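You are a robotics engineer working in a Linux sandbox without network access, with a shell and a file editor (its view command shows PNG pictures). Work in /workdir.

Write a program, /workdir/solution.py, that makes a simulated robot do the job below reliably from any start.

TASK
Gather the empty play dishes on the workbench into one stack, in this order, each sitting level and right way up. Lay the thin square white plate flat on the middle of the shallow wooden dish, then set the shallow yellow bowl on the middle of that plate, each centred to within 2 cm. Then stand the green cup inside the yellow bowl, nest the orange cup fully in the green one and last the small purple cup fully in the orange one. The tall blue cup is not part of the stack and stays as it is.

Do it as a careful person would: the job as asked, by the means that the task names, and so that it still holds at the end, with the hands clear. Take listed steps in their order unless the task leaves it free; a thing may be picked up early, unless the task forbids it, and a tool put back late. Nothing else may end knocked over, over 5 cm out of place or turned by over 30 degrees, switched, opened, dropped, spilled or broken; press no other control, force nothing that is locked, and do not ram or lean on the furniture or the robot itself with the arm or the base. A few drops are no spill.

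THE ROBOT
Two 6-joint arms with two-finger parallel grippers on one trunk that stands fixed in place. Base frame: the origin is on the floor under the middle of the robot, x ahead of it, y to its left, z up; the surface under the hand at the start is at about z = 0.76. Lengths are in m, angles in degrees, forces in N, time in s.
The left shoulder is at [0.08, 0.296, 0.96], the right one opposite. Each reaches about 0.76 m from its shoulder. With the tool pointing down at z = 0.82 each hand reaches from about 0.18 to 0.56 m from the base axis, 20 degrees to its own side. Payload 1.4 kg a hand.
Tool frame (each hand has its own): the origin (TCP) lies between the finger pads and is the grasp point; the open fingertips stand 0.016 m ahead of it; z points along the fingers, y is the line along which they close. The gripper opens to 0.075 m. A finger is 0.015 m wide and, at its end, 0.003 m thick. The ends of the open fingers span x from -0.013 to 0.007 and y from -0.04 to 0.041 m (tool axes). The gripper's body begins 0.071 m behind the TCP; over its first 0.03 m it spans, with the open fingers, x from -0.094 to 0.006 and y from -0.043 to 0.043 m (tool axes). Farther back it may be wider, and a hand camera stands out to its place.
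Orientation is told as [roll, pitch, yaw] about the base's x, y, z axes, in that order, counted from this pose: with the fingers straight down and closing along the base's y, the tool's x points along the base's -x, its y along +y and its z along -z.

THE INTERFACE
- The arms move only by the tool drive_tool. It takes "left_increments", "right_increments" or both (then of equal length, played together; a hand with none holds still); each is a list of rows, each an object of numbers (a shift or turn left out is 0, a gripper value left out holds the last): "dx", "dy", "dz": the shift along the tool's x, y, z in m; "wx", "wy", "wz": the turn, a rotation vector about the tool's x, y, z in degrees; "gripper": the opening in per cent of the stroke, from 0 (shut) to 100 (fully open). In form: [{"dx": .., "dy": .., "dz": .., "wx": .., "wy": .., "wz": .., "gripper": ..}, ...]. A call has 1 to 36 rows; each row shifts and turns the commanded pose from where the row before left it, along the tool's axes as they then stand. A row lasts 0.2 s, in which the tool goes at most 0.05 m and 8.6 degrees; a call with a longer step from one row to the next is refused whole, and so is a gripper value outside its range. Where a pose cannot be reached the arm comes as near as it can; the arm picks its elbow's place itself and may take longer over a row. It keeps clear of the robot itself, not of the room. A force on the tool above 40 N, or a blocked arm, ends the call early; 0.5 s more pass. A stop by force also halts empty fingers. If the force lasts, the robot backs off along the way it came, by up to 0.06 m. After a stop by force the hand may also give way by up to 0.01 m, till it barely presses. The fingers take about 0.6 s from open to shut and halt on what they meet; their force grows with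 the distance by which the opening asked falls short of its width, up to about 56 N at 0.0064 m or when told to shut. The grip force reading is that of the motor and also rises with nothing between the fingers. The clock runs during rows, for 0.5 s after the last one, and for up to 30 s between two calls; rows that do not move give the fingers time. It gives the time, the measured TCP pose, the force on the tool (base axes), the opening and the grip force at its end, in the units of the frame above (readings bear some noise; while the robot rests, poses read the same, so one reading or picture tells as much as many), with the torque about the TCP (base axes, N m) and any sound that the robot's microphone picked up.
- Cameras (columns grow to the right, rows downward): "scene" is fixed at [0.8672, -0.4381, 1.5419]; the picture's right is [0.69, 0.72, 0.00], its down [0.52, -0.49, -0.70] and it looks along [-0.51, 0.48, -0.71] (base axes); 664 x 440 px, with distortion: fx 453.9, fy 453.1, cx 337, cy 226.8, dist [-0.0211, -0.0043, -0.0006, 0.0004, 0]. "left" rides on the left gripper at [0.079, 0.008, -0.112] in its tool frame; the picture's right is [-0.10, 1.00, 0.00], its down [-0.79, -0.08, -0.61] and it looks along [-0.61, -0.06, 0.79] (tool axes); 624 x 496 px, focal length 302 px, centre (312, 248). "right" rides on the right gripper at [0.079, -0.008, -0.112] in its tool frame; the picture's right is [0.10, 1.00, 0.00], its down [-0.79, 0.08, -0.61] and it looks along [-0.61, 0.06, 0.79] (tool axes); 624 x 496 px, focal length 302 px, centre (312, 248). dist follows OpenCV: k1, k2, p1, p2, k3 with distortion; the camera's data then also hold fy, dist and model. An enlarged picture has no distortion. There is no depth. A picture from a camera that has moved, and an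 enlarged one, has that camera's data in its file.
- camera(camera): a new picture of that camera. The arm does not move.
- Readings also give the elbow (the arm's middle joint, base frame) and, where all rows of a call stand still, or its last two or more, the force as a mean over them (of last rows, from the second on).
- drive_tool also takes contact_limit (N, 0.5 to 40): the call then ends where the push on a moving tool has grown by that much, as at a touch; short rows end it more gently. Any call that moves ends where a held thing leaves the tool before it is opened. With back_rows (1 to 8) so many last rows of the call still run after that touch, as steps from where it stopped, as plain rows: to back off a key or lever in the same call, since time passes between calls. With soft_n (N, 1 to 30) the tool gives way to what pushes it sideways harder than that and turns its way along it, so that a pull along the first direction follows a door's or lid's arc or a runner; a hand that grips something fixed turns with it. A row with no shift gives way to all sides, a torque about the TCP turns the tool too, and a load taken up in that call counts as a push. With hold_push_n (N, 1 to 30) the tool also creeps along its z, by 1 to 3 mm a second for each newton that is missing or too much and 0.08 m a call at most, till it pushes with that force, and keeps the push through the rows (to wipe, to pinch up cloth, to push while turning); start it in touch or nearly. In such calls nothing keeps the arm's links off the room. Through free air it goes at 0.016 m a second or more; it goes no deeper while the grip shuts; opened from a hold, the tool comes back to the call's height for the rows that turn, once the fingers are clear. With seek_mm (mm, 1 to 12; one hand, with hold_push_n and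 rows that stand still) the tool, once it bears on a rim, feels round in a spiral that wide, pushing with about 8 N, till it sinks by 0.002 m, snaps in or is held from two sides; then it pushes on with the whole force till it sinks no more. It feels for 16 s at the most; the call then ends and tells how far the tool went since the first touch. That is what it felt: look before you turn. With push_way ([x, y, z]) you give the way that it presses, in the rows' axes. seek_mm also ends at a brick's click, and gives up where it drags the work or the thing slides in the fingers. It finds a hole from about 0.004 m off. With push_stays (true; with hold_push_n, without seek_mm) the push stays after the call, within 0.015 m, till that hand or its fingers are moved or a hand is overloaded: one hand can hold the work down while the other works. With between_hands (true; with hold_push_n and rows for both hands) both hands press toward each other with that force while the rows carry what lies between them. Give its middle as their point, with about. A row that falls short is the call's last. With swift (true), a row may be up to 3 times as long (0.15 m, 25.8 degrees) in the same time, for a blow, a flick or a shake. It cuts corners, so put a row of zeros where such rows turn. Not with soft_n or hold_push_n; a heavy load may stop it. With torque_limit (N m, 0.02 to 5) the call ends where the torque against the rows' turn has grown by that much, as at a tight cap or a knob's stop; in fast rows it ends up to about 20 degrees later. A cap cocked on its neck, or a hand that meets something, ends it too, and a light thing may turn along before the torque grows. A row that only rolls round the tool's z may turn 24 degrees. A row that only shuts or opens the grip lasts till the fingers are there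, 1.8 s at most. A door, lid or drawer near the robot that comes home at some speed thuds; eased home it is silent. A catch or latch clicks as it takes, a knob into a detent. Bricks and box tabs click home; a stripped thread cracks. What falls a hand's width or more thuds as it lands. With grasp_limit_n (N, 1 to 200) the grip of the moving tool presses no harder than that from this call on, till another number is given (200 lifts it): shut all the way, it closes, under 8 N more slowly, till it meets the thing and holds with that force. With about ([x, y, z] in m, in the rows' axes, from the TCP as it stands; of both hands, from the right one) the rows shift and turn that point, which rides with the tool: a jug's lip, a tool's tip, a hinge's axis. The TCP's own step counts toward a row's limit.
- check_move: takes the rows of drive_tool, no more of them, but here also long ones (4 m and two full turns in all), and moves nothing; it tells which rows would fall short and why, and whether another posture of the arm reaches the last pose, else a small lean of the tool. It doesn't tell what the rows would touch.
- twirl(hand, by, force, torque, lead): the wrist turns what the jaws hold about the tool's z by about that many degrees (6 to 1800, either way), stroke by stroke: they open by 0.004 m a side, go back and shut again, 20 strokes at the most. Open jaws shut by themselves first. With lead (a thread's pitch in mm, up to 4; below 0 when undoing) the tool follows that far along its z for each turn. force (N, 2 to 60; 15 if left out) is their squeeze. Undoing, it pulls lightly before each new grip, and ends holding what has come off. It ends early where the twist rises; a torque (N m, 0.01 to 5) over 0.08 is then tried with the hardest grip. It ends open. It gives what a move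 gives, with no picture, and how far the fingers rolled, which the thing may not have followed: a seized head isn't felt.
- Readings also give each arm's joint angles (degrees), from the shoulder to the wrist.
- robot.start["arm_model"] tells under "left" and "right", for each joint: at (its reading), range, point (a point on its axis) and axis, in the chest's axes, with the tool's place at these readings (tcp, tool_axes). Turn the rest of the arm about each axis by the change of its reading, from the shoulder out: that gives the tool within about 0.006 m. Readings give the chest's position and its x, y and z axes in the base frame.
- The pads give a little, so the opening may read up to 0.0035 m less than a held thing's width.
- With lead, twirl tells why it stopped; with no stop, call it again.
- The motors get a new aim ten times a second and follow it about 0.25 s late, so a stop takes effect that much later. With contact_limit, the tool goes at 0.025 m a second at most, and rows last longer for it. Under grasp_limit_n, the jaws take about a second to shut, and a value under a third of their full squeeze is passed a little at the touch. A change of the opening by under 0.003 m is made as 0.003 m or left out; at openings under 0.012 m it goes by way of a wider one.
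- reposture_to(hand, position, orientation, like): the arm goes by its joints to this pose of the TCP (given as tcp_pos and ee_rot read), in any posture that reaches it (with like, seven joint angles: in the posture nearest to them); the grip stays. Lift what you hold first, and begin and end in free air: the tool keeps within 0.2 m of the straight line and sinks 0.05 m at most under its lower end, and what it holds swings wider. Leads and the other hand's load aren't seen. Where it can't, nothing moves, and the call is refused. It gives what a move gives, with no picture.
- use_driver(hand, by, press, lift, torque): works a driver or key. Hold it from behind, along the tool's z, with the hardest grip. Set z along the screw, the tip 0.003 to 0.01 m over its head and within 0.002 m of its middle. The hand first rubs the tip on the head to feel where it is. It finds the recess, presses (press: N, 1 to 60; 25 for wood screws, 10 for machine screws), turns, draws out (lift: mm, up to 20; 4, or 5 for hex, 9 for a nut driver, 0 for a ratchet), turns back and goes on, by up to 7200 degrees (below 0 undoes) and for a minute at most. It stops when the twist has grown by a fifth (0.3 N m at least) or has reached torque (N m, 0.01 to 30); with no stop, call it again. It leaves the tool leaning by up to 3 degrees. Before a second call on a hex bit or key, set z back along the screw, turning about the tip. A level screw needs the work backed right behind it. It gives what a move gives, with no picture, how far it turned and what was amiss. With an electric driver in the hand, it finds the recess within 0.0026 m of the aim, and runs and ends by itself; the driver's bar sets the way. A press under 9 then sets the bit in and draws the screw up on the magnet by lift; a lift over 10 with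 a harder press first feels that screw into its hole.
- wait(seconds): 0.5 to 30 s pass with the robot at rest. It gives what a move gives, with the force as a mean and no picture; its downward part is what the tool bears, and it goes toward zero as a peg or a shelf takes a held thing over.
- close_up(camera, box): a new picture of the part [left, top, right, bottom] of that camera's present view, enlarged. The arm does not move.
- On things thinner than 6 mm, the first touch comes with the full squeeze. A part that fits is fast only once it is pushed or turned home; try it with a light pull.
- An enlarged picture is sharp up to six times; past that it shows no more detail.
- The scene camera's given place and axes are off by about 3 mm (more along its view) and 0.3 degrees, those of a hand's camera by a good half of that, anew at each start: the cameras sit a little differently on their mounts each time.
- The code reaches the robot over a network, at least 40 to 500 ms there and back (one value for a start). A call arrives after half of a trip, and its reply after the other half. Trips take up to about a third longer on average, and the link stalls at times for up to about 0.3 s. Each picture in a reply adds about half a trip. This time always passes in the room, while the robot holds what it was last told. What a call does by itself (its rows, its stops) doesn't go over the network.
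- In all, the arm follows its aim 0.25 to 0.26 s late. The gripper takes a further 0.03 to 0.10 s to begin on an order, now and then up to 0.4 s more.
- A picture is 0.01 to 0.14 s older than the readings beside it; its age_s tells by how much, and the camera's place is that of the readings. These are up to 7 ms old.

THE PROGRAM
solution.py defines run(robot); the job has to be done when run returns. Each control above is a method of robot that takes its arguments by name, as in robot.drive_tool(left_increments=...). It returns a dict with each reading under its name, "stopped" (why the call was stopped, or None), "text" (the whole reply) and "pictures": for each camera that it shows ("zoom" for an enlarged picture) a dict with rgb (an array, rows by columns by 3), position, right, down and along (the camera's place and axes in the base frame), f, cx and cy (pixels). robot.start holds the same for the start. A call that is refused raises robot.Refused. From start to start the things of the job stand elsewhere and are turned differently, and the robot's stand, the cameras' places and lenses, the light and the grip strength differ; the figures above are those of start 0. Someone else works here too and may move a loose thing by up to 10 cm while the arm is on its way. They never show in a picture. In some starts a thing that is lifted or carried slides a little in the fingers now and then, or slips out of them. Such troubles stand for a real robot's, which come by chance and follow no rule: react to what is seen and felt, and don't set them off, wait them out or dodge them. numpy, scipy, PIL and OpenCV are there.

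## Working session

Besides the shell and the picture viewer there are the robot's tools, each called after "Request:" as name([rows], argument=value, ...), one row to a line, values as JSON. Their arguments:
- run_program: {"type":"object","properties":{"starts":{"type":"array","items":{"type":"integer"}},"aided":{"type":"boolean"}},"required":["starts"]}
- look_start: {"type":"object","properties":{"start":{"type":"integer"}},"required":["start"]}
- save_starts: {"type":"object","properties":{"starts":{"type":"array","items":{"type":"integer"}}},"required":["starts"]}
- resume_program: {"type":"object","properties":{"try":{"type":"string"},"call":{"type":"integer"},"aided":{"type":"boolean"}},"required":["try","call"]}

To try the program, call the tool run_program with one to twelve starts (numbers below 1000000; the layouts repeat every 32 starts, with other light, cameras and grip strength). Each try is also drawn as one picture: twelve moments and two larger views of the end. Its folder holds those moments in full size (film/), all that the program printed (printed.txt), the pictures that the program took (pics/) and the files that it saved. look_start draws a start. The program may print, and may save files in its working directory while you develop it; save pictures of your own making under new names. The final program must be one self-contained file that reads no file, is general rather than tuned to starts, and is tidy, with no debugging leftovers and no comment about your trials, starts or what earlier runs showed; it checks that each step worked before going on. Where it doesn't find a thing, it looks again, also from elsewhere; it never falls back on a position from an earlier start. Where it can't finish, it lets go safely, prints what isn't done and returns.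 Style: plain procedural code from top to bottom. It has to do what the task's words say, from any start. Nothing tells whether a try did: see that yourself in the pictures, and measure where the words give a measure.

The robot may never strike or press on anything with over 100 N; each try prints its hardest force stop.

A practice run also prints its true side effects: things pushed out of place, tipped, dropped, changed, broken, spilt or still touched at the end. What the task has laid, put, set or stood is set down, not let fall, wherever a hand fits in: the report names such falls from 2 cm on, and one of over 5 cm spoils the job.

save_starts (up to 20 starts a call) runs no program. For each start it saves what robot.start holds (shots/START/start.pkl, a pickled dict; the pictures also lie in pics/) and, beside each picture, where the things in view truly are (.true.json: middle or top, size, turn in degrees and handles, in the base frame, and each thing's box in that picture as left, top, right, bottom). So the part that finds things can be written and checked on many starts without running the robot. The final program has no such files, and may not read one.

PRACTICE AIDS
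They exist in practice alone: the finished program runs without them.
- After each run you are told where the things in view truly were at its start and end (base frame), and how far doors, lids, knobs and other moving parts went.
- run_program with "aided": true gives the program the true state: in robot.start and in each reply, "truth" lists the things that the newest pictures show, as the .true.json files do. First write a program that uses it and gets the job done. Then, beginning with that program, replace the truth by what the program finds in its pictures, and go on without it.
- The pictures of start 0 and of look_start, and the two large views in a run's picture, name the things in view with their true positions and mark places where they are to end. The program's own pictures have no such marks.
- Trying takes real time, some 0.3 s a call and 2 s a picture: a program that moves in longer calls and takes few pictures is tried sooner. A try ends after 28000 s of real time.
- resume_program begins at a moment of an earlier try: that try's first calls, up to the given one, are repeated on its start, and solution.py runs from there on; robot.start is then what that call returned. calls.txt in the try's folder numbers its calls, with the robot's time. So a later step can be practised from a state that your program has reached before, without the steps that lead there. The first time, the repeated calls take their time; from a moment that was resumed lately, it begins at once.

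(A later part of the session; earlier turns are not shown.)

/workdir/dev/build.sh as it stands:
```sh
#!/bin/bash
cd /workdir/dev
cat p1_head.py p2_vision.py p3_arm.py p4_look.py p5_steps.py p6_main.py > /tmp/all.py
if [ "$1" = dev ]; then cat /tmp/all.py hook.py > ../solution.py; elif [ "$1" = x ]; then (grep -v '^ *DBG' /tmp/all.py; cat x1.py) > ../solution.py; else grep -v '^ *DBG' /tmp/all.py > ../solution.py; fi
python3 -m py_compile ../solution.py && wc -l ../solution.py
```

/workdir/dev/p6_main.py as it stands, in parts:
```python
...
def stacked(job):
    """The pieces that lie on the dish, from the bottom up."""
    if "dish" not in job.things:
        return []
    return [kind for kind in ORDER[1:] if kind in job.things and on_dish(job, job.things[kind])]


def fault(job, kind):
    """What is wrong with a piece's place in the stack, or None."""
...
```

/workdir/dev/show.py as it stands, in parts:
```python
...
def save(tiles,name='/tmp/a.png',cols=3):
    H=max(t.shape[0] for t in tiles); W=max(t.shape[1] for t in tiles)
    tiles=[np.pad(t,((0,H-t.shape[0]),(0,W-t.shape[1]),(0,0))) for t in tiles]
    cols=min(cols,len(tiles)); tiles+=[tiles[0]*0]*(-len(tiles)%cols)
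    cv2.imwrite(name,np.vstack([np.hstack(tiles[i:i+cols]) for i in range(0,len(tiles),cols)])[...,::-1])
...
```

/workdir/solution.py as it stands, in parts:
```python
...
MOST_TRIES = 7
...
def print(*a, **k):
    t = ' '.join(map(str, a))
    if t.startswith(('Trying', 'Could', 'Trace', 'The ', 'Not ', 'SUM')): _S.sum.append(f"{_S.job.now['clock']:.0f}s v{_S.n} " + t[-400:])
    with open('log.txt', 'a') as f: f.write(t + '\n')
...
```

```bash
cd /workdir; cat dev/p6_main.py; cat dev/hook.py; cat dev/lq.sh
```

```text
# ---------------------------------------------------------------- the job

def begin(robot):
    job = SimpleNamespace(robot=robot, now=dict(robot.start), things={}, box=None, held=None, refuge=None,
                          kind="plate", active="left", tried={kind: [] for kind in ORDER})
    job.eye = np.array(robot.start["pictures"]["scene"]["position"], float)
    job.error = {hand: (np.zeros(3), np.eye(3)) for hand in SHOULDERS}
    job.lead = {hand: np.zeros(6) for hand in SHOULDERS}
    job.gain = {name: colour_gain(picture, np.ones(3)) for name, picture in robot.start["pictures"].items()}
    return job


def still_there(job, view, kind):
    """Whether a level piece is seen about where it was; its place is brought up to date."""
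    pose, agree, seen = fit_level(job, view, kind)
    if convincing(kind, agree, seen):
        job.things[kind] = pose
    return convincing(kind, agree, seen)


def settled(job, view, kind, pose):
    """The pose of a cup that sits all the way down, as told by the middle of its rim alone."""
    p, R = seat_of(job, kind)
    height, axis = ROUND[kind][2], R[:, 2]
    ray = placed(pose, height * UP) - view["pos"]
    rim = view["pos"] + ray * ((p - view["pos"]) @ axis + height) / (ray @ axis)
    if np.linalg.norm(rim - p - height * axis) > 0.007:
        return pose
    if kind == "green":
        return swivelled(job, pose, rim)
    return rim - height * axis, levelling(pose[1][:, 2], axis) @ pose[1]


def measure_plate(job, view):
    """Measure the bare plate, which lies flat on the dish's floor or slants up from there to the rim."""
    p, R = job.things["plate"]
    job.things["plate"] = upright(*p[:2], SEATS["plate"], yaw_of(R))
    flat, flat_agree, _ = fit_level(job, view, "plate")
    others = occluders(job, "plate")
    starts = search_across(view, [("plate", flat)], others, 0.03, 1)
    (p, R), agree, seen = best_fit(view, "plate", flat, (0.01, 0.001, 6, 10), others, starts)
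    ray = view["pos"] - p
    slanted = p + ray / ray[2] * (SEATS["plate"] - placed((p, R), corners("plate"))[:, 2].min()), R
    job.things["plate"] = slanted if agree > flat_agree + (0.08 if tilt_of(R) > 3.5 else 0.3) else flat
    return convincing("plate", max(agree, flat_agree), seen)


def measure(job, view, kind):
    """Measure how a piece sits in the stack.  Returns whether it is seen there."""
    if stacked(job) == ["plate"]:
        return measure_plate(job, view)
    if kind in ("plate", "bowl") and (still_there(job, view, kind) or kind != stacked(job)[-1]):
        return True
    known, others = job.things[kind], occluders(job, kind)
    seat = seat_of(job, kind) if support_of(kind) in job.things else known
    spread = (0.003, 0.008, 4, 10) if kind in NESTED else (0.004, 0.002, 4, 10)
    if kind not in CUPS:
        spread = (0.01, 0.003, 6, 10)
    starts = [known] + search_across(view, [(kind, known)], others, 0.03, 1)
    pose, agree, seen = best_fit(view, kind, (seat[0], known[1]), spread, others, starts)
    if convincing(kind, agree, seen):
        supported = kind in CUPS and support_of(kind) in job.things
        job.things[kind] = settled(job, view, kind, pose) if supported else pose
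    return convincing(kind, agree, seen)


def stacked(job):
    """The pieces that lie on the dish, from the bottom up."""
    if "dish" not in job.things:
        return []
    return [kind for kind in ORDER[1:] if kind in job.things and on_dish(job, job.things[kind])]


def fault(job, kind):
    """What is wrong with a piece's place in the stack, or None."""
    if kind not in stacked(job) or support_of(kind) not in ["dish"] + stacked(job):
        return "is not in the stack"
    p, R = compose(inverse(seat_of(job, kind)), job.things[kind])
    if p[2] > (0.011 if kind in NESTED else 0.008):
        return "does not sit all the way down"
    if np.hypot(*p[:2]) > (0.019 if kind == "plate" else 0.015):
        return "is off the middle"
    if tilt_of(R) > (9 if kind in CUPS else 3):
        return "is not level"
    return None


def worth_nudging(job):
    return job.held is None and stacked(job) == ["plate"] and fault(job, "plate") and len(job.tried["plate"]) < MOST_TRIES - 1


def cups_seated(job):
    return "green" in stacked(job) and not any(fault(job, kind) for kind in stacked(job) if kind in CUPS)


def leaning(job):
    return cups_seated(job) and tilt_of(job.things["green"][1]) > MOST_LEAN[stacked(job)[-1]]


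def worth_straightening(job):
    """Whether the cups lean in the bowl or have pushed it off the middle.  The last tries are kept for the latter."""
    left = MOST_TRIES - len(job.tried["green"])
    return job.held is None and cups_seated(job) and (left > 1 and fault(job, "bowl") or left > 3 and leaning(job))


def check_stack(job):
    """Find the dish and measure what lies on it.  A top piece that is not seen there is forgotten."""
    stack, before = stacked(job), job.things.get("dish")
    view = before and scene_view(job, before[0] + 0.03 * UP)
    if not before or not still_there(job, view, "dish"):
        load = {kind: job.things.pop(kind) for kind in stack}
        find(job, "dish")
        job.things.update(load)
        view = scene_view(job, job.things["dish"][0] + 0.03 * UP)
    for kind in stack:
        job.things[kind] = shifted(job.things[kind], job.things["dish"][0] - before[0])
    for kind in stack:
        if not measure(job, view, kind) and kind == stack[-1]:
            del job.things[kind]
    DBG2(job)


def survey(job):
    """Take the free hands out of the way and look where everything is."""
    for hand in SHOULDERS:
        if job.held is None or job.held.hand != hand:
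            park(job, hand)
    scene_view(job)
    if not job.things:
        find(job, "plate")
    if job.things.get("plate", (UP,))[0][2] == PERCH:
        job.things["blue"] = upright(*job.things["plate"][0][:2], BENCH)
    check_stack(job)
    job.box = job.box or find_box(job.scene, job.things["dish"][0])
    if job.held is None:
        for kind in ORDER[1:]:
            if kind not in stacked(job) and not (kind in job.things and still_there(job, job.scene, kind)):
                find(job, kind)


def next_piece(job):
    """The top piece of the stack if it is worth setting again, else the first that is missing, or None."""
    stack = stacked(job)
    if job.held is None and stack and stack[-1] != "plate" and fault(job, stack[-1]) and len(job.tried[stack[-1]]) < 4:
        return stack[-1]
    return next((kind for kind in ORDER[1:] if kind not in stack), None)


def back_off(job):
    """Get the hands away from the pieces after a step went wrong."""
    if job.held is not None:
        grip(job, job.held.hand, 0.0, 0.0)
        if not holding(job, job.held.hand):
            job.held = None
    if job.refuge is not None:
        hand, pose = job.refuge
        job.refuge = None
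        drive(job, hand, [pose], 0.008)
    if job.held is not None:
        stand_by(job)


def give_up(job):
    """Empty the hands safely and take them clear."""
    for _ in range(3):
        try:
            back_off(job)
            if job.held is not None:
                set_aside(job)
            for hand in SHOULDERS:
                park(job, hand)
            return
        except Trouble as trouble:
            print(f"Could not let go: {trouble}.")


def run(robot):
    job = begin(robot)
    while len(job.tried[job.kind]) < MOST_TRIES:
        try:
            back_off(job)
            survey(job)
            kind = next_piece(job)
            if worth_nudging(job):
                job.kind = "plate"
                nudge_plate(job)
            elif worth_straightening(job):
                job.kind = "green"
                straighten_cups(job)
            elif kind is None:
                break
            elif job.held is not None and job.held.kind != kind:
                job.kind = kind
                set_aside(job)
            elif kind == "plate":
                job.kind = kind
                if job.held is None:
                    take_plate(job)
                lay_plate(job)
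            else:
                job.kind = kind
                if job.held is None:
                    take_vessel(job, kind)
                stack_vessel(job)
        except Trouble as trouble:
            print(f"Trying again: {trouble}.")
            DBG3(job, trouble)
        job.tried[job.kind].append(tool(job, job.active)[1])
    else:
        give_up(job)
    faults = [f"the {kind} {fault(job, kind)}" for kind in ORDER[1:] if fault(job, kind)]
    faults += [f"the cups lean by {tilt_of(job.things['green'][1]):.0f} degrees"] if leaning(job) else []
    print("Not done: " + "; ".join(faults) + "." if faults else "The stack is complete.")


# ---------------------------------------------------------------- DEV HOOK
import pickle as _pk, os as _os, sys as _sys, traceback as _tb
np.set_printoptions(precision=1, suppress=True, linewidth=200)
_N = {'art tile':'plate','coin dish':'dish','bubble trough':'bowl','big nesting cup':'green','middle nesting cup':'orange','small nesting cup':'purple','plastic cup':'blue'}
_S = SimpleNamespace(job=None, n=0, log=[], calls=0, T={}, sum=[])
_print = print
def print(*a, **k):
    t = ' '.join(map(str, a))
    if t.startswith(('Trying', 'Could', 'Trace', 'The ', 'Not ', 'SUM')): _S.sum.append(f"{_S.job.now['clock']:.0f}s v{_S.n} " + t[-400:])
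    with open('log.txt', 'a') as f: f.write(t + '\n')
_drive = drive
def drive(job, hand, poses, step, opening=None):
    _S.goal = poses[-1]
    _drive(job, hand, poses, step, opening)
_fit, _begin, _send, _run, _correct, _make_view = fit, begin, send, run, correct, make_view
def begin(robot):
    _S.job = _begin(robot); return _S.job
def make_view(picture, gain):
    v = _make_view(picture, gain); _S.n += 1; v['n'] = _S.n; v['gain'] = gain
    for t in _S.job.now.get('truth', []):
        if t['name'] in _N: _S.T[_N[t['name']]] = t
    cv2.imwrite(f'v{_S.n:03d}.jpg', picture['rgb'][..., ::-1], [cv2.IMWRITE_JPEG_QUALITY, 97])
    v['pic'] = {k: x for k, x in picture.items() if k != 'rgb'}
    return v
def fit(view, kind, prior, spread, others=(), start=None):
    r = _fit(view, kind, prior, spread, others, start)
    (p, R), a, s = r
    f = _sys._getframe(1)
    while f.f_code.co_name in ('<genexpr>', '<listcomp>', 'best_fit'): f = f.f_back
    by = f.f_code.co_name
    line = f"  v{view['n']:03d} {by[:10]:10s} {kind:6s} a {a:.2f} s {s:.2f} dp {(p - prior[0]) * 1000} dr {np.degrees(rotvec_of(R @ prior[1].T))}"
    if kind in _S.T:
        t = _S.T[kind]; c = p + R[:, 2] * corners(kind)[:, 2].max() / 2
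        line += f" | true {np.array(t['centre']) * 1000} tilt {t['tilt']} err {(c - t['centre']) * 1000}"
    print(line)
    _S.log.append(dict(n=view['n'], kind=kind, prior=prior, spread=spread, others=list(others), start=start, result=r, pic=view['pic'], gain=view['gain'],
                       pos=view['pos'], axes=view['axes'], free=np.packbits(view['free'] > 0.5), T=dict(_S.T), by=by))
    return r
def correct(job, hand, pose):
    _correct(job, hand, pose); print(f"     error {hand} {job.error[hand][0] * 1000} {np.degrees(rotvec_of(job.error[hand][1]))}")
def send(job, hand, rows, **options):
    try: _send(job, hand, rows, **options)
    finally:
        n = job.now; f = _sys._getframe(1); name = "send"
        while f.f_code.co_name in ('drive', 'reach', 'travel', 'grip', 'touch_down', 'release', 'let_go'): name = f.f_code.co_name; f = f.f_back
        print(f"{n['clock']:6.1f} {f.f_code.co_name}:{name} {hand[0]} rows {len(rows)} at {tool(job, hand)[0] * 1000} miss {(tool(job, hand)[0] - _S.goal[0]) * 1000} F {np.array(n[hand + '_contact_force'])} open {n[hand + '_opening'] * 1000:.1f} gf {n[hand + '_gripper_force']} q {np.round(joints_for(hand, *read_pose(job, hand))).astype(int)}",
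              n['text'][:200].replace('\n', ' ') if n['stopped'] or 'reach' in n['text'] else '')
def run(robot):
    try: _run(robot)
    except Exception: print(_tb.format_exc())
    _print(*_S.sum, sep='\n')
    _pk.dump(_S.log, open('fits.pkl', 'wb'))
def DBG2(job):
    line = []
    for k in stacked(job):
        if support_of(k) not in job.things: continue
        p, R = compose(inverse(seat_of(job, k)), job.things[k]); t = _S.T.get(k)
        d = f"{np.hypot(*(np.array(t['centre']) - _S.T[support_of(k)]['centre'])[:2]) * 1000:.0f}" if t else ''
        line.append(f"{k[:2]} {np.hypot(*p[:2]) * 1000:.0f}/{d}mm {tilt_of(job.things[k][1]):.1f}/{t['tilt'] if t else ''}d" + (f" z{p[2]*1000:.0f}" if k in NESTED else ''))
    if line: print('SEAT', ' | '.join(line))
def DBG3(job, trouble):
    if 'stopped' in str(trouble):
        job.now.update(job.robot.wait(seconds=1)); scene_view(job); hand_view(job, job.active)
#!/bin/bash
/workdir/dev/lg.sh "$@" | awk '{k=$1 $2 $3; if (k!=p || $1 !~ /^v/) print; p=k}'
```

```bash
cd /workdir/dev; cat > /tmp/e.py <<'EOF'
s=open('p6_main.py').read()
old='''    return job.held is None and stacked(job) == ["plate"] and fault(job, "plate") and len(job.tried["plate"]) < MOST_TRIES - 1
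'''
new='''    left = MOST_TRIES - len(job.tried["plate"])
    return job.held is None and stacked(job) == ["plate"] and left > 1 and fault(job, "plate")
'''
assert old in s
open('p6_main.py','w').write(s.replace(old,new))
EOF
python3 /tmp/e.py; ./build.sh; cd ..; awk 'length>120{print FILENAME": "FNR": "length}' solution.py; grep -n DBG solution.py; python3 -m pyflakes solution.py 2>&1 | head; python3 - <<'EOF'
import ast,re
src=open('/workdir/solution.py').read()
t=ast.parse(src)
names=[]
for n in t.body:
    if isinstance(n,(ast.FunctionDef,ast.ClassDef)): names.append(n.name)
    elif isinstance(n,ast.Assign):
        for tg in n.targets:
            for x in ast.walk(tg):
                if isinstance(x,ast.Name): names.append(x.id)
for n in names:
    if len(re.findall(r'\b'+n+r'\b',src))<2: print('unused',n)
EOF
mkdir -p dev/v4; cp dev/p*.py dev/v4/; cp solution.py /tmp/final_065.py
```

```text
1662 ../solution.py
python3.13: No module named pyflakes
```

Request:
run_program(starts=[312,313,314,315,316,317,318,319,320,321,322,323])

```text
start 312: the program ran to its end; ended at 387 s after 220 calls; force stops 0; side effects: none; picture: runs/065_start312/film.png
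truly, at the start (base frame, m): art tile middle [0.5, -0.25, 0.862], turned 90.0 degrees; coin dish middle [0.538, -0.052, 0.766], turned 76.0 degrees; bubble trough middle [0.556, 0.201, 0.781], turned -168.0 degrees; big nesting cup middle [0.466, 0.338, 0.79], turned 159.0 degrees; bubble cup top [0.556, 0.201, 0.764], turned -168.0 degrees; middle nesting cup middle [0.323, -0.086, 0.788], turned 112.0 degrees; nest cup top [0.466, 0.338, 0.764], turned 159.0 degrees; small nesting cup middle [0.406, 0.131, 0.786], turned 9.0 degrees; nest cup top [0.323, -0.086, 0.764], turned 112.0 degrees; plastic cup middle [0.5, -0.25, 0.81], turned 90.0 degrees; rechargeable cell middle [0.597, -0.345, 0.791], turned -90.0 degrees; circuit board contact flap middle [0.66, -0.452, 0.83], turned to -0.0 degrees (shut 0.0, open 115.0); rechargeable cell middle [0.639, -0.345, 0.791], turned -90.0 degrees; cell tester test button middle [0.61, -0.25, 0.789], slid to -0.0 (shut 0.0, open 0.003)
truly, at the end (base frame, m): art tile middle [0.546, -0.057, 0.766], turned 73.0 degrees; coin dish middle [0.538, -0.052, 0.766], turned 76.0 degrees; bubble trough middle [0.545, -0.058, 0.789], turned 134.0 degrees; big nesting cup middle [0.546, -0.058, 0.807], turned 53.0 degrees; bubble cup top [0.545, -0.058, 0.772], turned 134.0 degrees; middle nesting cup middle [0.546, -0.059, 0.809], turned -164.0 degrees; nest cup top [0.545, -0.058, 0.781], turned 53.0 degrees; small nesting cup middle [0.548, -0.059, 0.811], turned -15.0 degrees; nest cup top [0.545, -0.059, 0.785], turned -164.0 degrees; plastic cup middle [0.5, -0.25, 0.81], turned 90.0 degrees
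truly, parts that move: circuit board contact flap turns from 0 (shut) to 115 (open) degrees: -0 at the start, -0 to -0 on the way, -0 at the end; cell tester test button slides from 0 (shut) to 3 (open) mm: -0 at the start, -0 to -0 on the way, -0 at the end; disc polisher lid turns from 0 (shut) to 100 (open) degrees: -0 at the start, -0 to -0 on the way, -0 at the end; counting coin bank reset button slides from 0 (shut) to 3 (open) mm: -0 at the start, -0 to -0 on the way, -0 at the end; disc polisher crank turns from 0 (shut) to 360 (open) degrees: 0 at the start, 0 to 0 on the way, 0 at the end; cell tester contact flap turns from 0 (shut) to 115 (open) degrees: -0 at the start, -0 to -0 on the way, -0 at the end; orange bench drawer slides from 0 (shut) to 400 (open) mm: 0 at the start, 0 to 0 on the way, 0 at the end; toy safe number button slides from 0 (shut) to 3 (open) mm: -0 at the start, -0 to -0 on the way, -0 at the end
The stack is complete.

start 313: the program ran to its end; ended at 366 s after 185 calls; force stops 0; side effects: none; picture: runs/065_start313/film.png
truly, at the start (base frame, m): art tile middle [0.55, -0.2, 0.862], turned 90.0 degrees; coin dish middle [0.506, 0.047, 0.766], turned -82.0 degrees; bubble trough middle [0.52, 0.216, 0.781], turned -15.0 degrees; big nesting cup middle [0.461, 0.404, 0.79], turned 123.0 degrees; bubble cup top [0.52, 0.216, 0.764], turned -15.0 degrees; middle nesting cup middle [0.369, -0.001, 0.788], turned 95.0 degrees; small nesting cup middle [0.387, 0.281, 0.786], turned -167.0 degrees; nest cup top [0.369, -0.001, 0.764], turned 95.0 degrees; plastic cup middle [0.55, -0.2, 0.81], turned 90.0 degrees; game disc middle [0.69, 0.229, 0.791], turned -90.0 degrees; rechargeable cell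 middle [0.647, -0.295, 0.791], turned -90.0 degrees; disc stand middle [0.69, 0.229, 0.778], turned 90.0 degrees
truly, at the end (base frame, m): art tile middle [0.506, 0.039, 0.766], turned 107.0 degrees; coin dish middle [0.506, 0.047, 0.766], turned -81.0 degrees; bubble trough middle [0.51, 0.038, 0.789], turned -18.0 degrees; big nesting cup middle [0.51, 0.037, 0.807], turned 158.0 degrees; bubble cup top [0.51, 0.038, 0.772], turned -18.0 degrees; middle nesting cup middle [0.508, 0.036, 0.809], turned 161.0 degrees; nest cup top [0.51, 0.038, 0.781], turned 158.0 degrees; small nesting cup middle [0.508, 0.036, 0.811], turned -120.0 degrees; nest cup top [0.509, 0.037, 0.784], turned 161.0 degrees
truly, parts that move: disc polisher lid turns from 0 (shut) to 100 (open) degrees: -0 at the start, -0 to -0 on the way, -0 at the end; disc polisher crank turns from 0 (shut) to 360 (open) degrees: 0 at the start, 0 to 0 on the way, 0 at the end; cell tester test button slides from 0 (shut) to 3 (open) mm: -0 at the start, -0 to -0 on the way, -0 at the end; cell tester contact flap turns from 0 (shut) to 115 (open) degrees: -0 at the start, -0 to -0 on the way, -0 at the end; orange bench drawer slides from 0 (shut) to 400 (open) mm: 0 at the start, 0 to 0 on the way, 0 at the end; toy safe number button slides from 0 (shut) to 3 (open) mm: -0 at the start, -0 to -0 on the way, -0 at the end; yellow bench drawer slides from 0 (shut) to 400 (open) mm: 0 at the start, 0 to 0 on the way, 0 at the end
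The stack is complete.

start 314: the program ran to its end; ended at 441 s after 212 calls; force stops 0; side effects: none; picture: runs/065_start314/film.png
truly, at the start (base frame, m): art tile middle [0.5, -0.2, 0.862], turned 90.0 degrees; coin dish middle [0.463, 0.141, 0.766], turned -112.0 degrees; bubble trough middle [0.474, 0.32, 0.781], turned 44.0 degrees; big nesting cup middle [0.42, 0.504, 0.79], turned 155.0 degrees; bubble cup top [0.474, 0.32, 0.764], turned 44.0 degrees; middle nesting cup middle [0.319, 0.121, 0.788], turned 160.0 degrees; nest cup top [0.42, 0.504, 0.764], turned 155.0 degrees; small nesting cup middle [0.34, 0.364, 0.786], turned -51.0 degrees; nest cup top [0.319, 0.121, 0.764], turned 160.0 degrees; plastic cup middle [0.5, -0.2, 0.81], turned 90.0 degrees; rechargeable cell middle [0.597, -0.295, 0.791], turned -90.0 degrees; cell tester test button middle [0.61, -0.2, 0.789], slid to -0.0 (shut 0.0, open 0.003); rechargeable cell middle [0.639, -0.295, 0.791], turned -90.0 degrees; cell rack middle [0.66, -0.295, 0.769], turned -90.0 degrees; cell tester middle [0.65, -0.2, 0.798], turned -90.0 degrees; rechargeable cell middle [0.681, -0.295, 0.791], turned -90.0 degrees
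truly, at the end (base frame, m): art tile middle [0.461, 0.132, 0.766], turned 72.0 degrees; coin dish middle [0.463, 0.141, 0.766], turned -112.0 degrees; bubble trough middle [0.461, 0.134, 0.789], turned 10.0 degrees; big nesting cup middle [0.46, 0.133, 0.807], turned 118.0 degrees; middle nesting cup middle [0.458, 0.133, 0.809], turned -10.0 degrees; small nesting cup middle [0.457, 0.132, 0.811], turned 144.0 degrees
truly, parts that move: cell tester test button slides from 0 (shut) to 3 (open) mm: -0 at the start, -0 to -0 on the way, -0 at the end; disc polisher lid turns from 0 (shut) to 100 (open) degrees: -0 at the start, -0 to -0 on the way, -0 at the end; disc polisher crank turns from 0 (shut) to 360 (open) degrees: 0 at the start, 0 to 0 on the way, 0 at the end; cell tester contact flap turns from 0 (shut) to 115 (open) degrees: -0 at the start, -0 to -0 on the way, -0 at the end; counting coin bank reset button slides from 0 (shut) to 3 (open) mm: -0 at the start, -0 to -0 on the way, -0 at the end; circuit board contact flap turns from 0 (shut) to 115 (open) degrees: -0 at the start, -0 to -0 on the way, -0 at the end; toy safe number button slides from 0 (shut) to 3 (open) mm: -0 at the start, -0 to -0 on the way, -0 at the end; orange bench drawer slides from 0 (shut) to 400 (open) mm: 0 at the start, 0 to 0 on the way, 0 at the end
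Trying again: the orange is not where it was.
The stack is complete.

start 315: the program ran to its end; ended at 338 s after 196 calls; force stops 0; side effects: none; picture: runs/065_start315/film.png
truly, at the start (base frame, m): art tile middle [0.5, -0.3, 0.862], turned 90.0 degrees; coin dish middle [0.474, -0.121, 0.766], turned 112.0 degrees; bubble trough middle [0.481, 0.086, 0.781], turned 93.0 degrees; big nesting cup middle [0.503, 0.218, 0.79], turned -3.0 degrees; bubble cup top [0.481, 0.086, 0.764], turned 93.0 degrees; middle nesting cup middle [0.325, -0.121, 0.788], turned 1.0 degrees; nest cup top [0.503, 0.218, 0.764], turned -3.0 degrees; small nesting cup middle [0.377, 0.055, 0.786], turned -178.0 degrees; nest cup top [0.325, -0.121, 0.764], turned 1.0 degrees; plastic cup middle [0.5, -0.3, 0.81], turned 90.0 degrees; rechargeable cell middle [0.597, -0.395, 0.791], turned -90.0 degrees; circuit board contact flap middle [0.66, -0.502, 0.83], turned to -0.0 degrees (shut 0.0, open 115.0)
truly, at the end (base frame, m): art tile middle [0.485, -0.12, 0.766], turned 112.0 degrees; coin dish middle [0.474, -0.121, 0.766], turned 112.0 degrees; bubble trough middle [0.483, -0.121, 0.789], turned 77.0 degrees; big nesting cup middle [0.483, -0.121, 0.807], turned 34.0 degrees; middle nesting cup middle [0.482, -0.122, 0.809], turned 110.0 degrees; nest cup top [0.484, -0.122, 0.781], turned 34.0 degrees; small nesting cup middle [0.481, -0.121, 0.811], turned 161.0 degrees; nest cup top [0.482, -0.122, 0.784], turned 110.0 degrees; plastic cup middle [0.5, -0.3, 0.81], turned 90.0 degrees; rechargeable cell middle [0.597, -0.395, 0.791], turned -90.0 degrees; circuit board contact flap middle [0.66, -0.502, 0.83], turned to -0.0 degrees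 (shut 0.0, open 115.0)
truly, parts that move: circuit board contact flap turns from 0 (shut) to 115 (open) degrees: -0 at the start, -0 to -0 on the way, -0 at the end; disc polisher lid turns from 0 (shut) to 100 (open) degrees: -0 at the start, -0 to -0 on the way, -0 at the end; counting coin bank reset button slides from 0 (shut) to 3 (open) mm: -0 at the start, -0 to -0 on the way, -0 at the end; toy safe number button slides from 0 (shut) to 3 (open) mm: -0 at the start, -0 to -0 on the way, -0 at the end; disc polisher crank turns from 0 (shut) to 360 (open) degrees: 0 at the start, 0 to 0 on the way, 0 at the end; cell tester test button slides from 0 (shut) to 3 (open) mm: -0 at the start, -0 to -0 on the way, -0 at the end; cell tester contact flap turns from 0 (shut) to 115 (open) degrees: -0 at the start, -0 to -0 on the way, -0 at the end; orange bench drawer slides from 0 (shut) to 400 (open) mm: 0 at the start, 0 to 0 on the way, 0 at the end
The stack is complete.

start 316: the program ran to its end; ended at 365 s after 208 calls; force stops 0; side effects: none; picture: runs/065_start316/film.png
truly, at the start (base frame, m): art tile middle [0.55, -0.2, 0.862], turned 90.0 degrees; coin dish middle [0.515, 0.125, 0.766], turned 83.0 degrees; bubble trough middle [0.549, 0.376, 0.781], turned 80.0 degrees; big nesting cup middle [0.438, 0.495, 0.79], turned 10.0 degrees; bubble cup top [0.549, 0.376, 0.764], turned 80.0 degrees; middle nesting cup middle [0.365, 0.189, 0.788], turned 129.0 degrees; small nesting cup middle [0.429, 0.343, 0.786], turned 93.0 degrees; nest cup top [0.365, 0.189, 0.764], turned 129.0 degrees; plastic cup middle [0.55, -0.2, 0.81], turned 90.0 degrees; rechargeable cell middle [0.647, -0.295, 0.791], turned -90.0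 degrees; cell tester test button middle [0.66, -0.2, 0.789], slid to -0.0 (shut 0.0, open 0.003); rechargeable cell middle [0.689, -0.295, 0.791], turned -90.0 degrees; circuit board contact flap middle [0.71, -0.402, 0.83], turned to -0.0 degrees (shut 0.0, open 115.0); cell rack middle [0.71, -0.295, 0.769], turned -90.0 degrees; cell tester middle [0.7, -0.2, 0.798], turned -90.0 degrees; rechargeable cell middle [0.731, -0.295, 0.791], turned -90.0 degrees
truly, at the end (base frame, m): art tile middle [0.521, 0.116, 0.766], turned 83.0 degrees; coin dish middle [0.515, 0.125, 0.766], turned 83.0 degrees; bubble trough middle [0.523, 0.117, 0.789], turned 13.0 degrees; big nesting cup middle [0.522, 0.117, 0.807], turned -16.0 degrees; middle nesting cup middle [0.523, 0.118, 0.809], turned 88.0 degrees; small nesting cup middle [0.522, 0.118, 0.811], turned 96.0 degrees
truly, parts that move: cell tester test button slides from 0 (shut) to 3 (open) mm: -0 at the start, -0 to -0 on the way, -0 at the end; circuit board contact flap turns from 0 (shut) to 115 (open) degrees: -0 at the start, -0 to -0 on the way, -0 at the end; disc polisher crank turns from 0 (shut) to 360 (open) degrees: 0 at the start, 0 to 0 on the way, 0 at the end; disc polisher lid turns from 0 (shut) to 100 (open) degrees: -0 at the start, -0 to -0 on the way, -0 at the end; counting coin bank reset button slides from 0 (shut) to 3 (open) mm: -0 at the start, -0 to -0 on the way, -0 at the end; cell tester contact flap turns from 0 (shut) to 115 (open) degrees: -0 at the start, -0 to -0 on the way, -0 at the end; toy safe number button slides from 0 (shut) to 3 (open) mm: -0 at the start, -0 to -0 on the way, -0 at the end; toy safe door turns from 0 (shut) to 110 (open) degrees: 0 at the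 start, 0 to 0 on the way, 0 at the end
The stack is complete.

start 317: the program ran to its end; ended at 536 s after 267 calls; force stops 0; side effects: none; picture: runs/065_start317/film.png
truly, at the start (base frame, m): art tile middle [0.6, -0.2, 0.862], turned 90.0 degrees; coin dish middle [0.633, -0.042, 0.766], turned -62.0 degrees; bubble trough middle [0.661, 0.323, 0.781], turned 0.0 degrees; big nesting cup middle [0.466, 0.274, 0.79], turned 54.0 degrees; middle nesting cup middle [0.426, -0.017, 0.788], turned -35.0 degrees; nest cup top [0.466, 0.274, 0.764], turned 54.0 degrees; small nesting cup middle [0.406, 0.155, 0.786], turned 95.0 degrees; nest cup top [0.426, -0.017, 0.764], turned -35.0 degrees; plastic cup middle [0.6, -0.2, 0.81], turned 90.0 degrees
truly, at the end (base frame, m): art tile middle [0.64, -0.043, 0.766], turned 24.0 degrees; coin dish middle [0.632, -0.042, 0.766], turned -62.0 degrees; bubble trough middle [0.638, -0.046, 0.789], turned -11.0 degrees; big nesting cup middle [0.639, -0.047, 0.807], turned -18.0 degrees; middle nesting cup middle [0.64, -0.048, 0.809], turned 2.0 degrees; small nesting cup middle [0.639, -0.048, 0.811], turned 86.0 degrees
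truly, parts that move: cell tester test button slides from 0 (shut) to 3 (open) mm: -0 at the start, -0 to -0 on the way, -0 at the end; circuit board contact flap turns from 0 (shut) to 115 (open) degrees: -0 at the start, -0 to -0 on the way, -0 at the end; cell tester contact flap turns from 0 (shut) to 115 (open) degrees: -0 at the start, -0 to -0 on the way, -0 at the end; disc polisher lid turns from 0 (shut) to 100 (open) degrees: -0 at the start, -0 to -0 on the way, -0 at the end; disc polisher crank turns from 0 (shut) to 360 (open) degrees: 0 at the start, 0 to 0 on the way, 0 at the end; orange bench drawer slides from 0 (shut) to 400 (open) mm: 0 at the start, 0 to 0 on the way, 0 at the end; toy safe number button slides from 0 (shut) to 3 (open) mm: -0 at the start, -0 to -0 on the way, -0 at the end; toy safe door turns from 0 (shut) to 110 (open) degrees: 0 at the start, 0 to 0 on the way, 0 at the end
The stack is complete.

start 318: the program ran to its end; ended at 329 s after 179 calls; force stops 0; side effects: none; picture: runs/065_start318/film.png
truly, at the start (base frame, m): art tile middle [0.6, -0.25, 0.862], turned 90.0 degrees; coin dish middle [0.559, -0.088, 0.766], turned -3.0 degrees; bubble trough middle [0.599, 0.193, 0.781], turned -11.0 degrees; big nesting cup middle [0.488, 0.325, 0.79], turned 70.0 degrees; bubble cup top [0.599, 0.193, 0.764], turned -11.0 degrees; middle nesting cup middle [0.424, -0.091, 0.788], turned 80.0 degrees; small nesting cup middle [0.414, 0.191, 0.786], turned 13.0 degrees; nest cup top [0.424, -0.091, 0.764], turned 80.0 degrees; plastic cup middle [0.6, -0.25, 0.81], turned 90.0 degrees
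truly, at the end (base frame, m): art tile middle [0.563, -0.095, 0.766], turned 86.0 degrees; coin dish middle [0.559, -0.088, 0.766], turned -3.0 degrees; bubble trough middle [0.563, -0.098, 0.789], turned -74.0 degrees; big nesting cup middle [0.563, -0.097, 0.807], turned 76.0 degrees; bubble cup top [0.563, -0.098, 0.772], turned -74.0 degrees; middle nesting cup middle [0.564, -0.096, 0.809], turned 18.0 degrees; small nesting cup middle [0.564, -0.095, 0.811], turned -5.0 degrees
truly, parts that move: disc polisher lid turns from 0 (shut) to 100 (open) degrees: -0 at the start, -0 to -0 on the way, -0 at the end; disc polisher crank turns from 0 (shut) to 360 (open) degrees: 0 at the start, 0 to 0 on the way, 0 at the end; counting coin bank reset button slides from 0 (shut) to 3 (open) mm: -0 at the start, -0 to -0 on the way, -0 at the end; toy safe number button slides from 0 (shut) to 3 (open) mm: -0 at the start, -0 to -0 on the way, -0 at the end; cell tester test button slides from 0 (shut) to 3 (open) mm: -0 at the start, -0 to -0 on the way, -0 at the end; cell tester contact flap turns from 0 (shut) to 115 (open) degrees: -0 at the start, -0 to -0 on the way, -0 at the end; orange bench drawer slides from 0 (shut) to 400 (open) mm: 0 at the start, 0 to 0 on the way, 0 at the end
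The stack is complete.

start 319: the program ran to its end; ended at 580 s after 259 calls; force stops 0; side effects: none; picture: runs/065_start319/film.png
truly, at the start (base frame, m): art tile middle [0.55, -0.25, 0.862], turned 90.0 degrees; coin dish middle [0.589, -0.062, 0.766], turned 108.0 degrees; bubble trough middle [0.603, 0.281, 0.781], turned 11.0 degrees; big nesting cup middle [0.559, 0.152, 0.79], turned -166.0 degrees; bubble cup top [0.603, 0.281, 0.764], turned 11.0 degrees; middle nesting cup middle [0.423, 0.014, 0.788], turned -132.0 degrees; nest cup top [0.559, 0.152, 0.764], turned -166.0 degrees; small nesting cup middle [0.374, 0.127, 0.786], turned -149.0 degrees; nest cup top [0.423, 0.014, 0.764], turned -132.0 degrees; plastic cup middle [0.55, -0.25, 0.81], turned 90.0 degrees; rechargeable cell middle [0.647, -0.345, 0.791], turned -90.0 degrees
truly, at the end (base frame, m): art tile middle [0.594, -0.053, 0.766], turned 12.0 degrees; coin dish middle [0.589, -0.062, 0.766], turned 108.0 degrees; bubble trough middle [0.59, -0.052, 0.789], turned 30.0 degrees; big nesting cup middle [0.59, -0.052, 0.807], turned -151.0 degrees; bubble cup top [0.59, -0.052, 0.772], turned 30.0 degrees; middle nesting cup middle [0.589, -0.051, 0.809], turned 160.0 degrees; nest cup top [0.59, -0.052, 0.781], turned -151.0 degrees; small nesting cup middle [0.588, -0.052, 0.811], turned -150.0 degrees; nest cup top [0.59, -0.051, 0.785], turned 160.0 degrees
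truly, parts that move: cell tester test button slides from 0 (shut) to 3 (open) mm: -0 at the start, -0 to -0 on the way, -0 at the end; circuit board contact flap turns from 0 (shut) to 115 (open) degrees: -0 at the start, -0 to -0 on the way, -0 at the end; cell tester contact flap turns from 0 (shut) to 115 (open) degrees: -0 at the start, -0 to -0 on the way, -0 at the end; disc polisher lid turns from 0 (shut) to 100 (open) degrees: -0 at the start, -0 to -0 on the way, -0 at the end; disc polisher crank turns from 0 (shut) to 360 (open) degrees: 0 at the start, 0 to 0 on the way, 0 at the end; orange bench drawer slides from 0 (shut) to 400 (open) mm: 0 at the start, 0 to 0 on the way, 0 at the end; toy safe number button slides from 0 (shut) to 3 (open) mm: -0 at the start, -0 to -0 on the way, -0 at the end; toy safe door turns from 0 (shut) to 110 (open) degrees: 0 at the start, 0 to 0 on the way, 0 at the end
Trying again: the bowl is not where it was.
The stack is complete.

start 320: the program ran to its end; ended at 395 s after 228 calls; force stops 0; side effects: none; picture: runs/065_start320/film.png
truly, at the start (base frame, m): art tile middle [0.55, -0.25, 0.862], turned 90.0 degrees; coin dish middle [0.529, 0.137, 0.766], turned 78.0 degrees; bubble trough middle [0.577, 0.416, 0.781], turned 52.0 degrees; big nesting cup middle [0.402, 0.419, 0.79], turned 53.0 degrees; bubble cup top [0.577, 0.416, 0.764], turned 52.0 degrees; middle nesting cup middle [0.393, 0.041, 0.788], turned 172.0 degrees; nest cup top [0.402, 0.419, 0.764], turned 53.0 degrees; small nesting cup middle [0.445, 0.303, 0.786], turned 153.0 degrees; nest cup top [0.393, 0.041, 0.764], turned 172.0 degrees; plastic cup middle [0.55, -0.25, 0.81], turned 90.0 degrees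; rechargeable cell middle [0.647, -0.345, 0.791], turned -90.0 degrees; cell tester test button middle [0.66, -0.25, 0.789], slid to -0.0 (shut 0.0, open 0.003); rechargeable cell middle [0.689, -0.345, 0.791], turned -90.0 degrees; cell tester middle [0.7, -0.25, 0.798], turned -90.0 degrees; cell rack middle [0.71, -0.345, 0.769], turned -90.0 degrees; cell tester contact flap middle [0.74, -0.25, 0.84], turned to -0.0 degrees (shut 0.0, open 115.0)
truly, at the end (base frame, m): art tile middle [0.541, 0.136, 0.766], turned 173.0 degrees; coin dish middle [0.529, 0.137, 0.766], turned 78.0 degrees; bubble trough middle [0.541, 0.131, 0.789], turned 0.0 degrees; big nesting cup middle [0.541, 0.131, 0.807], turned -26.0 degrees; bubble cup top [0.541, 0.131, 0.772], turned 0.0 degrees; middle nesting cup middle [0.539, 0.131, 0.809], turned -104.0 degrees; nest cup top [0.54, 0.131, 0.781], turned -26.0 degrees; small nesting cup middle [0.538, 0.13, 0.811], turned -142.0 degrees; nest cup top [0.539, 0.13, 0.785], turned -104.0 degrees
truly, parts that move: cell tester test button slides from 0 (shut) to 3 (open) mm: -0 at the start, -0 to -0 on the way, -0 at the end; cell tester contact flap turns from 0 (shut) to 115 (open) degrees: -0 at the start, -0 to -0 on the way, -0 at the end; disc polisher lid turns from 0 (shut) to 100 (open) degrees: -0 at the start, -0 to -0 on the way, -0 at the end; disc polisher crank turns from 0 (shut) to 360 (open) degrees: 0 at the start, 0 to 0 on the way, 0 at the end; counting coin bank reset button slides from 0 (shut) to 3 (open) mm: -0 at the start, -0 to -0 on the way, -0 at the end; toy safe door turns from 0 (shut) to 110 (open) degrees: 0 at the start, 0 to 0 on the way, 0 at the end; yellow bench drawer slides from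 0 (shut) to 400 (open) mm: 0 at the start, 0 to 0 on the way, 0 at the end; orange bench drawer slides from 0 (shut) to 400 (open) mm: 0 at the start, 0 to 0 on the way, 0 at the end
Trying again: the green is not where it was.
The stack is complete.

start 321: the program ran to its end; ended at 327 s after 186 calls; force stops 0; side effects: none; picture: runs/065_start321/film.png
truly, at the start (base frame, m): art tile middle [0.6, -0.3, 0.862], turned 90.0 degrees; coin dish middle [0.573, -0.01, 0.766], turned 176.0 degrees; bubble trough middle [0.574, 0.162, 0.781], turned 162.0 degrees; big nesting cup middle [0.479, 0.312, 0.79], turned 174.0 degrees; bubble cup top [0.574, 0.162, 0.764], turned 162.0 degrees; middle nesting cup middle [0.451, -0.071, 0.788], turned 83.0 degrees; nest cup top [0.479, 0.312, 0.764], turned 174.0 degrees; small nesting cup middle [0.41, 0.155, 0.786], turned -119.0 degrees; nest cup top [0.451, -0.071, 0.764], turned 83.0 degrees; plastic cup middle [0.6, -0.3, 0.81], turned 90.0 degrees
truly, at the end (base frame, m): art tile middle [0.571, -0.001, 0.766], turned 170.0 degrees; coin dish middle [0.573, -0.01, 0.766], turned 176.0 degrees; bubble trough middle [0.572, -0.005, 0.789], turned 142.0 degrees; big nesting cup middle [0.572, -0.004, 0.807], turned -147.0 degrees; bubble cup top [0.572, -0.005, 0.772], turned 142.0 degrees; middle nesting cup middle [0.572, -0.005, 0.809], turned 135.0 degrees; nest cup top [0.572, -0.005, 0.78], turned -147.0 degrees; small nesting cup middle [0.571, -0.005, 0.811], turned 166.0 degrees; nest cup top [0.572, -0.005, 0.784], turned 135.0 degrees
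truly, parts that move: cell tester test button slides from 0 (shut) to 3 (open) mm: -0 at the start, -0 to -0 on the way, -0 at the end; cell tester contact flap turns from 0 (shut) to 115 (open) degrees: -0 at the start, -0 to -0 on the way, -0 at the end; disc polisher crank turns from 0 (shut) to 360 (open) degrees: 0 at the start, 0 to 0 on the way, 0 at the end; disc polisher lid turns from 0 (shut) to 100 (open) degrees: -0 at the start, -0 to -0 on the way, -0 at the end; circuit board contact flap turns from 0 (shut) to 115 (open) degrees: -0 at the start, -0 to -0 on the way, -0 at the end; orange bench drawer slides from 0 (shut) to 400 (open) mm: 0 at the start, 0 to 0 on the way, 0 at the end; toy safe number button slides from 0 (shut) to 3 (open) mm: -0 at the start, -0 to -0 on the way, -0 at the end; counting coin bank reset button slides from 0 (shut) to 3 (open) mm: -0 at the start, -0 to -0 on the way, -0 at the end
The stack is complete.

start 322: the program ran to its end; ended at 313 s after 185 calls; force stops 0; side effects: none; picture: runs/065_start322/film.png
truly, at the start (base frame, m): art tile middle [0.5, -0.25, 0.862], turned 90.0 degrees; coin dish middle [0.469, 0.018, 0.766], turned 118.0 degrees; bubble trough middle [0.495, 0.2, 0.781], turned 5.0 degrees; big nesting cup middle [0.465, 0.405, 0.79], turned -143.0 degrees; bubble cup top [0.495, 0.2, 0.764], turned 5.0 degrees; middle nesting cup middle [0.314, 0.071, 0.788], turned 68.0 degrees; nest cup top [0.465, 0.405, 0.764], turned -143.0 degrees; small nesting cup middle [0.345, 0.2, 0.786], turned -86.0 degrees; nest cup top [0.314, 0.071, 0.764], turned 68.0 degrees; plastic cup middle [0.5, -0.25, 0.81], turned 90.0 degrees; rechargeable cell middle [0.597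, -0.345, 0.791], turned -90.0 degrees; rechargeable cell middle [0.639, -0.345, 0.791], turned -90.0 degrees; cell tester test button middle [0.61, -0.25, 0.789], slid to -0.0 (shut 0.0, open 0.003); game disc middle [0.64, 0.207, 0.791], turned -90.0 degrees; disc stand middle [0.64, 0.207, 0.778], turned 90.0 degrees; disc polisher lid middle [0.656, 0.027, 0.849], turned to -0.0 degrees (shut 0.0, open 100.0)
truly, at the end (base frame, m): art tile middle [0.474, 0.007, 0.766], turned 122.0 degrees; coin dish middle [0.469, 0.018, 0.766], turned 118.0 degrees; bubble trough middle [0.473, 0.005, 0.789], turned -63.0 degrees; big nesting cup middle [0.474, 0.006, 0.807], turned -176.0 degrees; middle nesting cup middle [0.473, 0.007, 0.809], turned -20.0 degrees; small nesting cup middle [0.474, 0.008, 0.811], turned 6.0 degrees; plastic cup middle [0.501, -0.251, 0.81], turned 90.0 degrees; circuit board contact flap middle [0.66, -0.452, 0.83], turned to -0.0 degrees (shut 0.0, open 115.0); rechargeable cell middle [0.597, -0.345, 0.791], turned -90.0 degrees
truly, parts that move: cell tester test button slides from 0 (shut) to 3 (open) mm: -0 at the start, -0 to -0 on the way, -0 at the end; disc polisher lid turns from 0 (shut) to 100 (open) degrees: -0 at the start, -0 to -0 on the way, -0 at the end; disc polisher crank turns from 0 (shut) to 360 (open) degrees: 0 at the start, 0 to 0 on the way, 0 at the end; counting coin bank reset button slides from 0 (shut) to 3 (open) mm: -0 at the start, -0 to -0 on the way, -0 at the end; cell tester contact flap turns from 0 (shut) to 115 (open) degrees: -0 at the start, -0 to -0 on the way, -0 at the end; orange bench drawer slides from 0 (shut) to 400 (open) mm: 0 at the start, 0 to 0 on the way, 0 at the end; circuit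 board contact flap turns from 0 (shut) to 115 (open) degrees: -0 at the start, -0 to -0 on the way, -0 at the end; toy safe number button slides from 0 (shut) to 3 (open) mm: -0 at the start, -0 to -0 on the way, -0 at the end
The stack is complete.

start 323: the program ran to its end; ended at 387 s after 181 calls; force stops 0; side effects: none; picture: runs/065_start323/film.png
truly, at the start (base frame, m): art tile middle [0.55, -0.3, 0.862], turned 90.0 degrees; coin dish middle [0.523, -0.124, 0.766], turned 79.0 degrees; bubble trough middle [0.557, 0.13, 0.781], turned -89.0 degrees; big nesting cup middle [0.391, 0.203, 0.79], turned -60.0 degrees; bubble cup top [0.557, 0.13, 0.764], turned -89.0 degrees; middle nesting cup middle [0.378, -0.177, 0.788], turned 160.0 degrees; nest cup top [0.391, 0.203, 0.764], turned -60.0 degrees; small nesting cup middle [0.442, 0.021, 0.786], turned 29.0 degrees; nest cup top [0.378, -0.177, 0.764], turned 160.0 degrees; plastic cup middle [0.55, -0.3, 0.81], turned 90.0 degrees
truly, at the end (base frame, m): art tile middle [0.532, -0.123, 0.766], turned 73.0 degrees; coin dish middle [0.522, -0.124, 0.766], turned 79.0 degrees; bubble trough middle [0.536, -0.125, 0.789], turned -118.0 degrees; big nesting cup middle [0.536, -0.125, 0.807], turned -65.0 degrees; bubble cup top [0.536, -0.125, 0.772], turned -118.0 degrees; middle nesting cup middle [0.535, -0.124, 0.809], turned -45.0 degrees; nest cup top [0.536, -0.126, 0.781], turned -65.0 degrees; small nesting cup middle [0.535, -0.124, 0.811], turned 26.0 degrees; nest cup top [0.535, -0.125, 0.784], turned -45.0 degrees; plastic cup middle [0.55, -0.3, 0.81], turned 90.0 degrees
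truly, parts that move: counting coin bank reset button slides from 0 (shut) to 3 (open) mm: -0 at the start, -0 to -0 on the way, -0 at the end; toy safe number button slides from 0 (shut) to 3 (open) mm: -0 at the start, -0 to -0 on the way, -0 at the end; disc polisher lid turns from 0 (shut) to 100 (open) degrees: -0 at the start, -0 to -0 on the way, -0 at the end; disc polisher crank turns from 0 (shut) to 360 (open) degrees: 0 at the start, 0 to 0 on the way, 0 at the end; cell tester contact flap turns from 0 (shut) to 115 (open) degrees: -0 at the start, -0 to -0 on the way, -0 at the end; cell tester test button slides from 0 (shut) to 3 (open) mm: -0 at the start, -0 to -0 on the way, -0 at the end; orange bench drawer slides from 0 (shut) to 400 (open) mm: 0 at the start, 0 to 0 on the way, 0 at the end
The stack is complete.
```

```bash
cd /workdir; ls runs/065_start312 runs/065_start312/film; ls runs/065_start312/pics | tail -5
```

```text
runs/065_start312:
calls.txt
film
film.png
pics
printed.txt
solution.py

runs/065_start312/film:
00_0s.png
01_33s.png
02_56s.png
03_78s.png
04_106s.png
05_133s.png
06_161s.png
07_203s.png
08_243s.png
09_287s.png
10_338s.png
11_387s.png
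245_right.png
255_scene.json
255_scene.png
256_zoom.json
256_zoom.png
```

View /workdir/runs/065_start317/film.png

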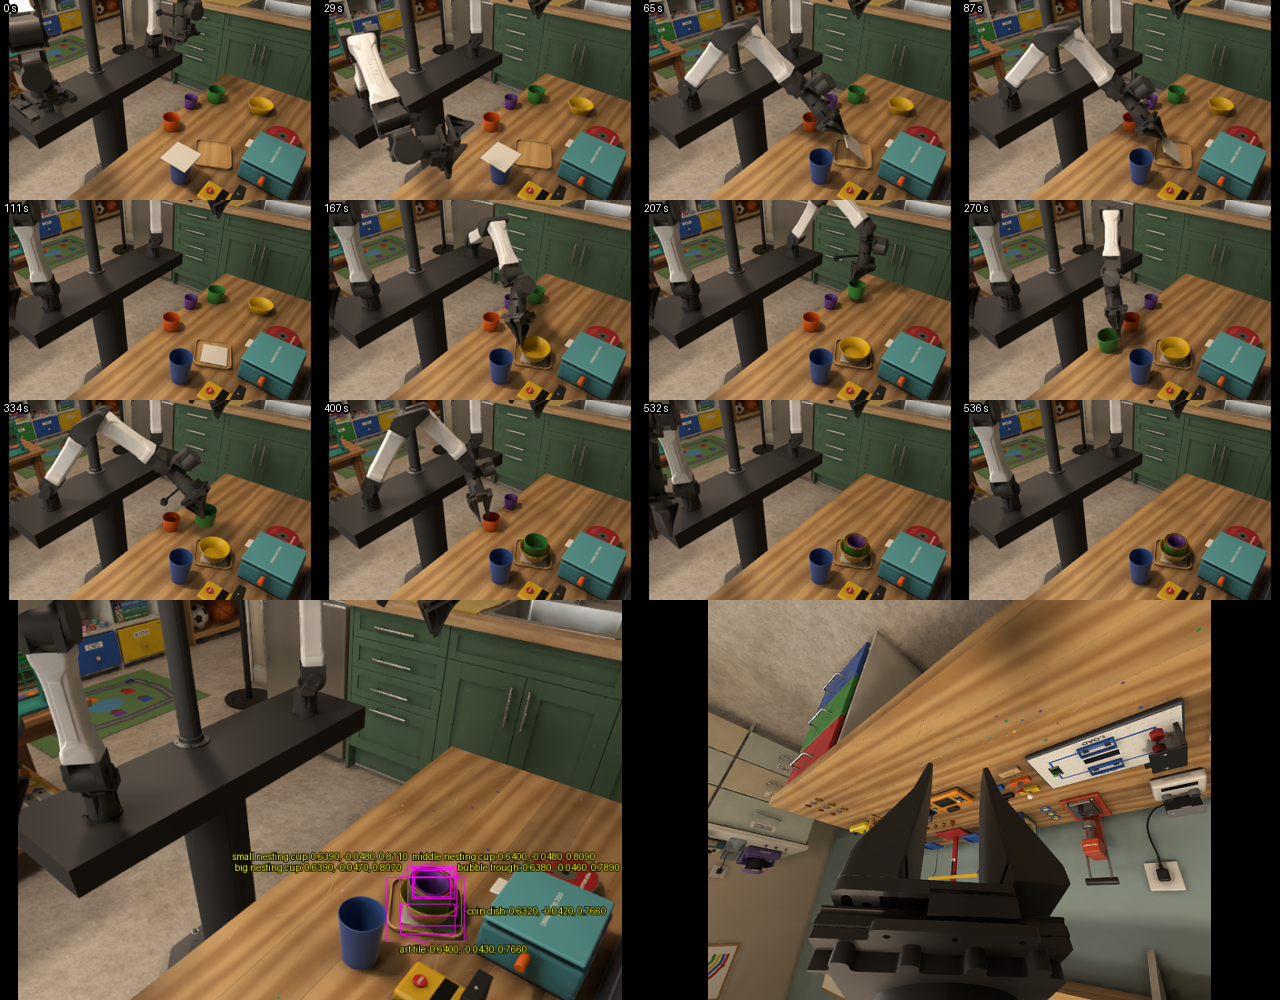

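```bash
cd /workdir; cat > /tmp/ends.py <<'EOF'
import glob,sys
from PIL import Image, ImageDraw
run=sys.argv[1]
ds=sorted(glob.glob(f'runs/{run}_start*'))
W,H=400,330
im=Image.new('RGB',(4*W,3*H))
for i,d in enumerate(ds):
    f=sorted(glob.glob(d+'/pics/*_zoom.png'))[-1]
    a=Image.open(f).convert('RGB'); w,h=a.size
    cw=int(h*0.85*W/H); ch=int(h*0.85)
    a=a.crop(((w-cw)//2,(h-ch)//2,(w+cw)//2,(h+ch)//2)).resize((W,H))
    ImageDraw.Draw(a).text((4,4),d.split('start')[-1],fill=(255,255,255))
    im.paste(a,((i%4)*W,(i//4)*H))
im.save('/tmp/ends.png')
EOF
python3 /tmp/ends.py 065
```

```text
(no output)
```

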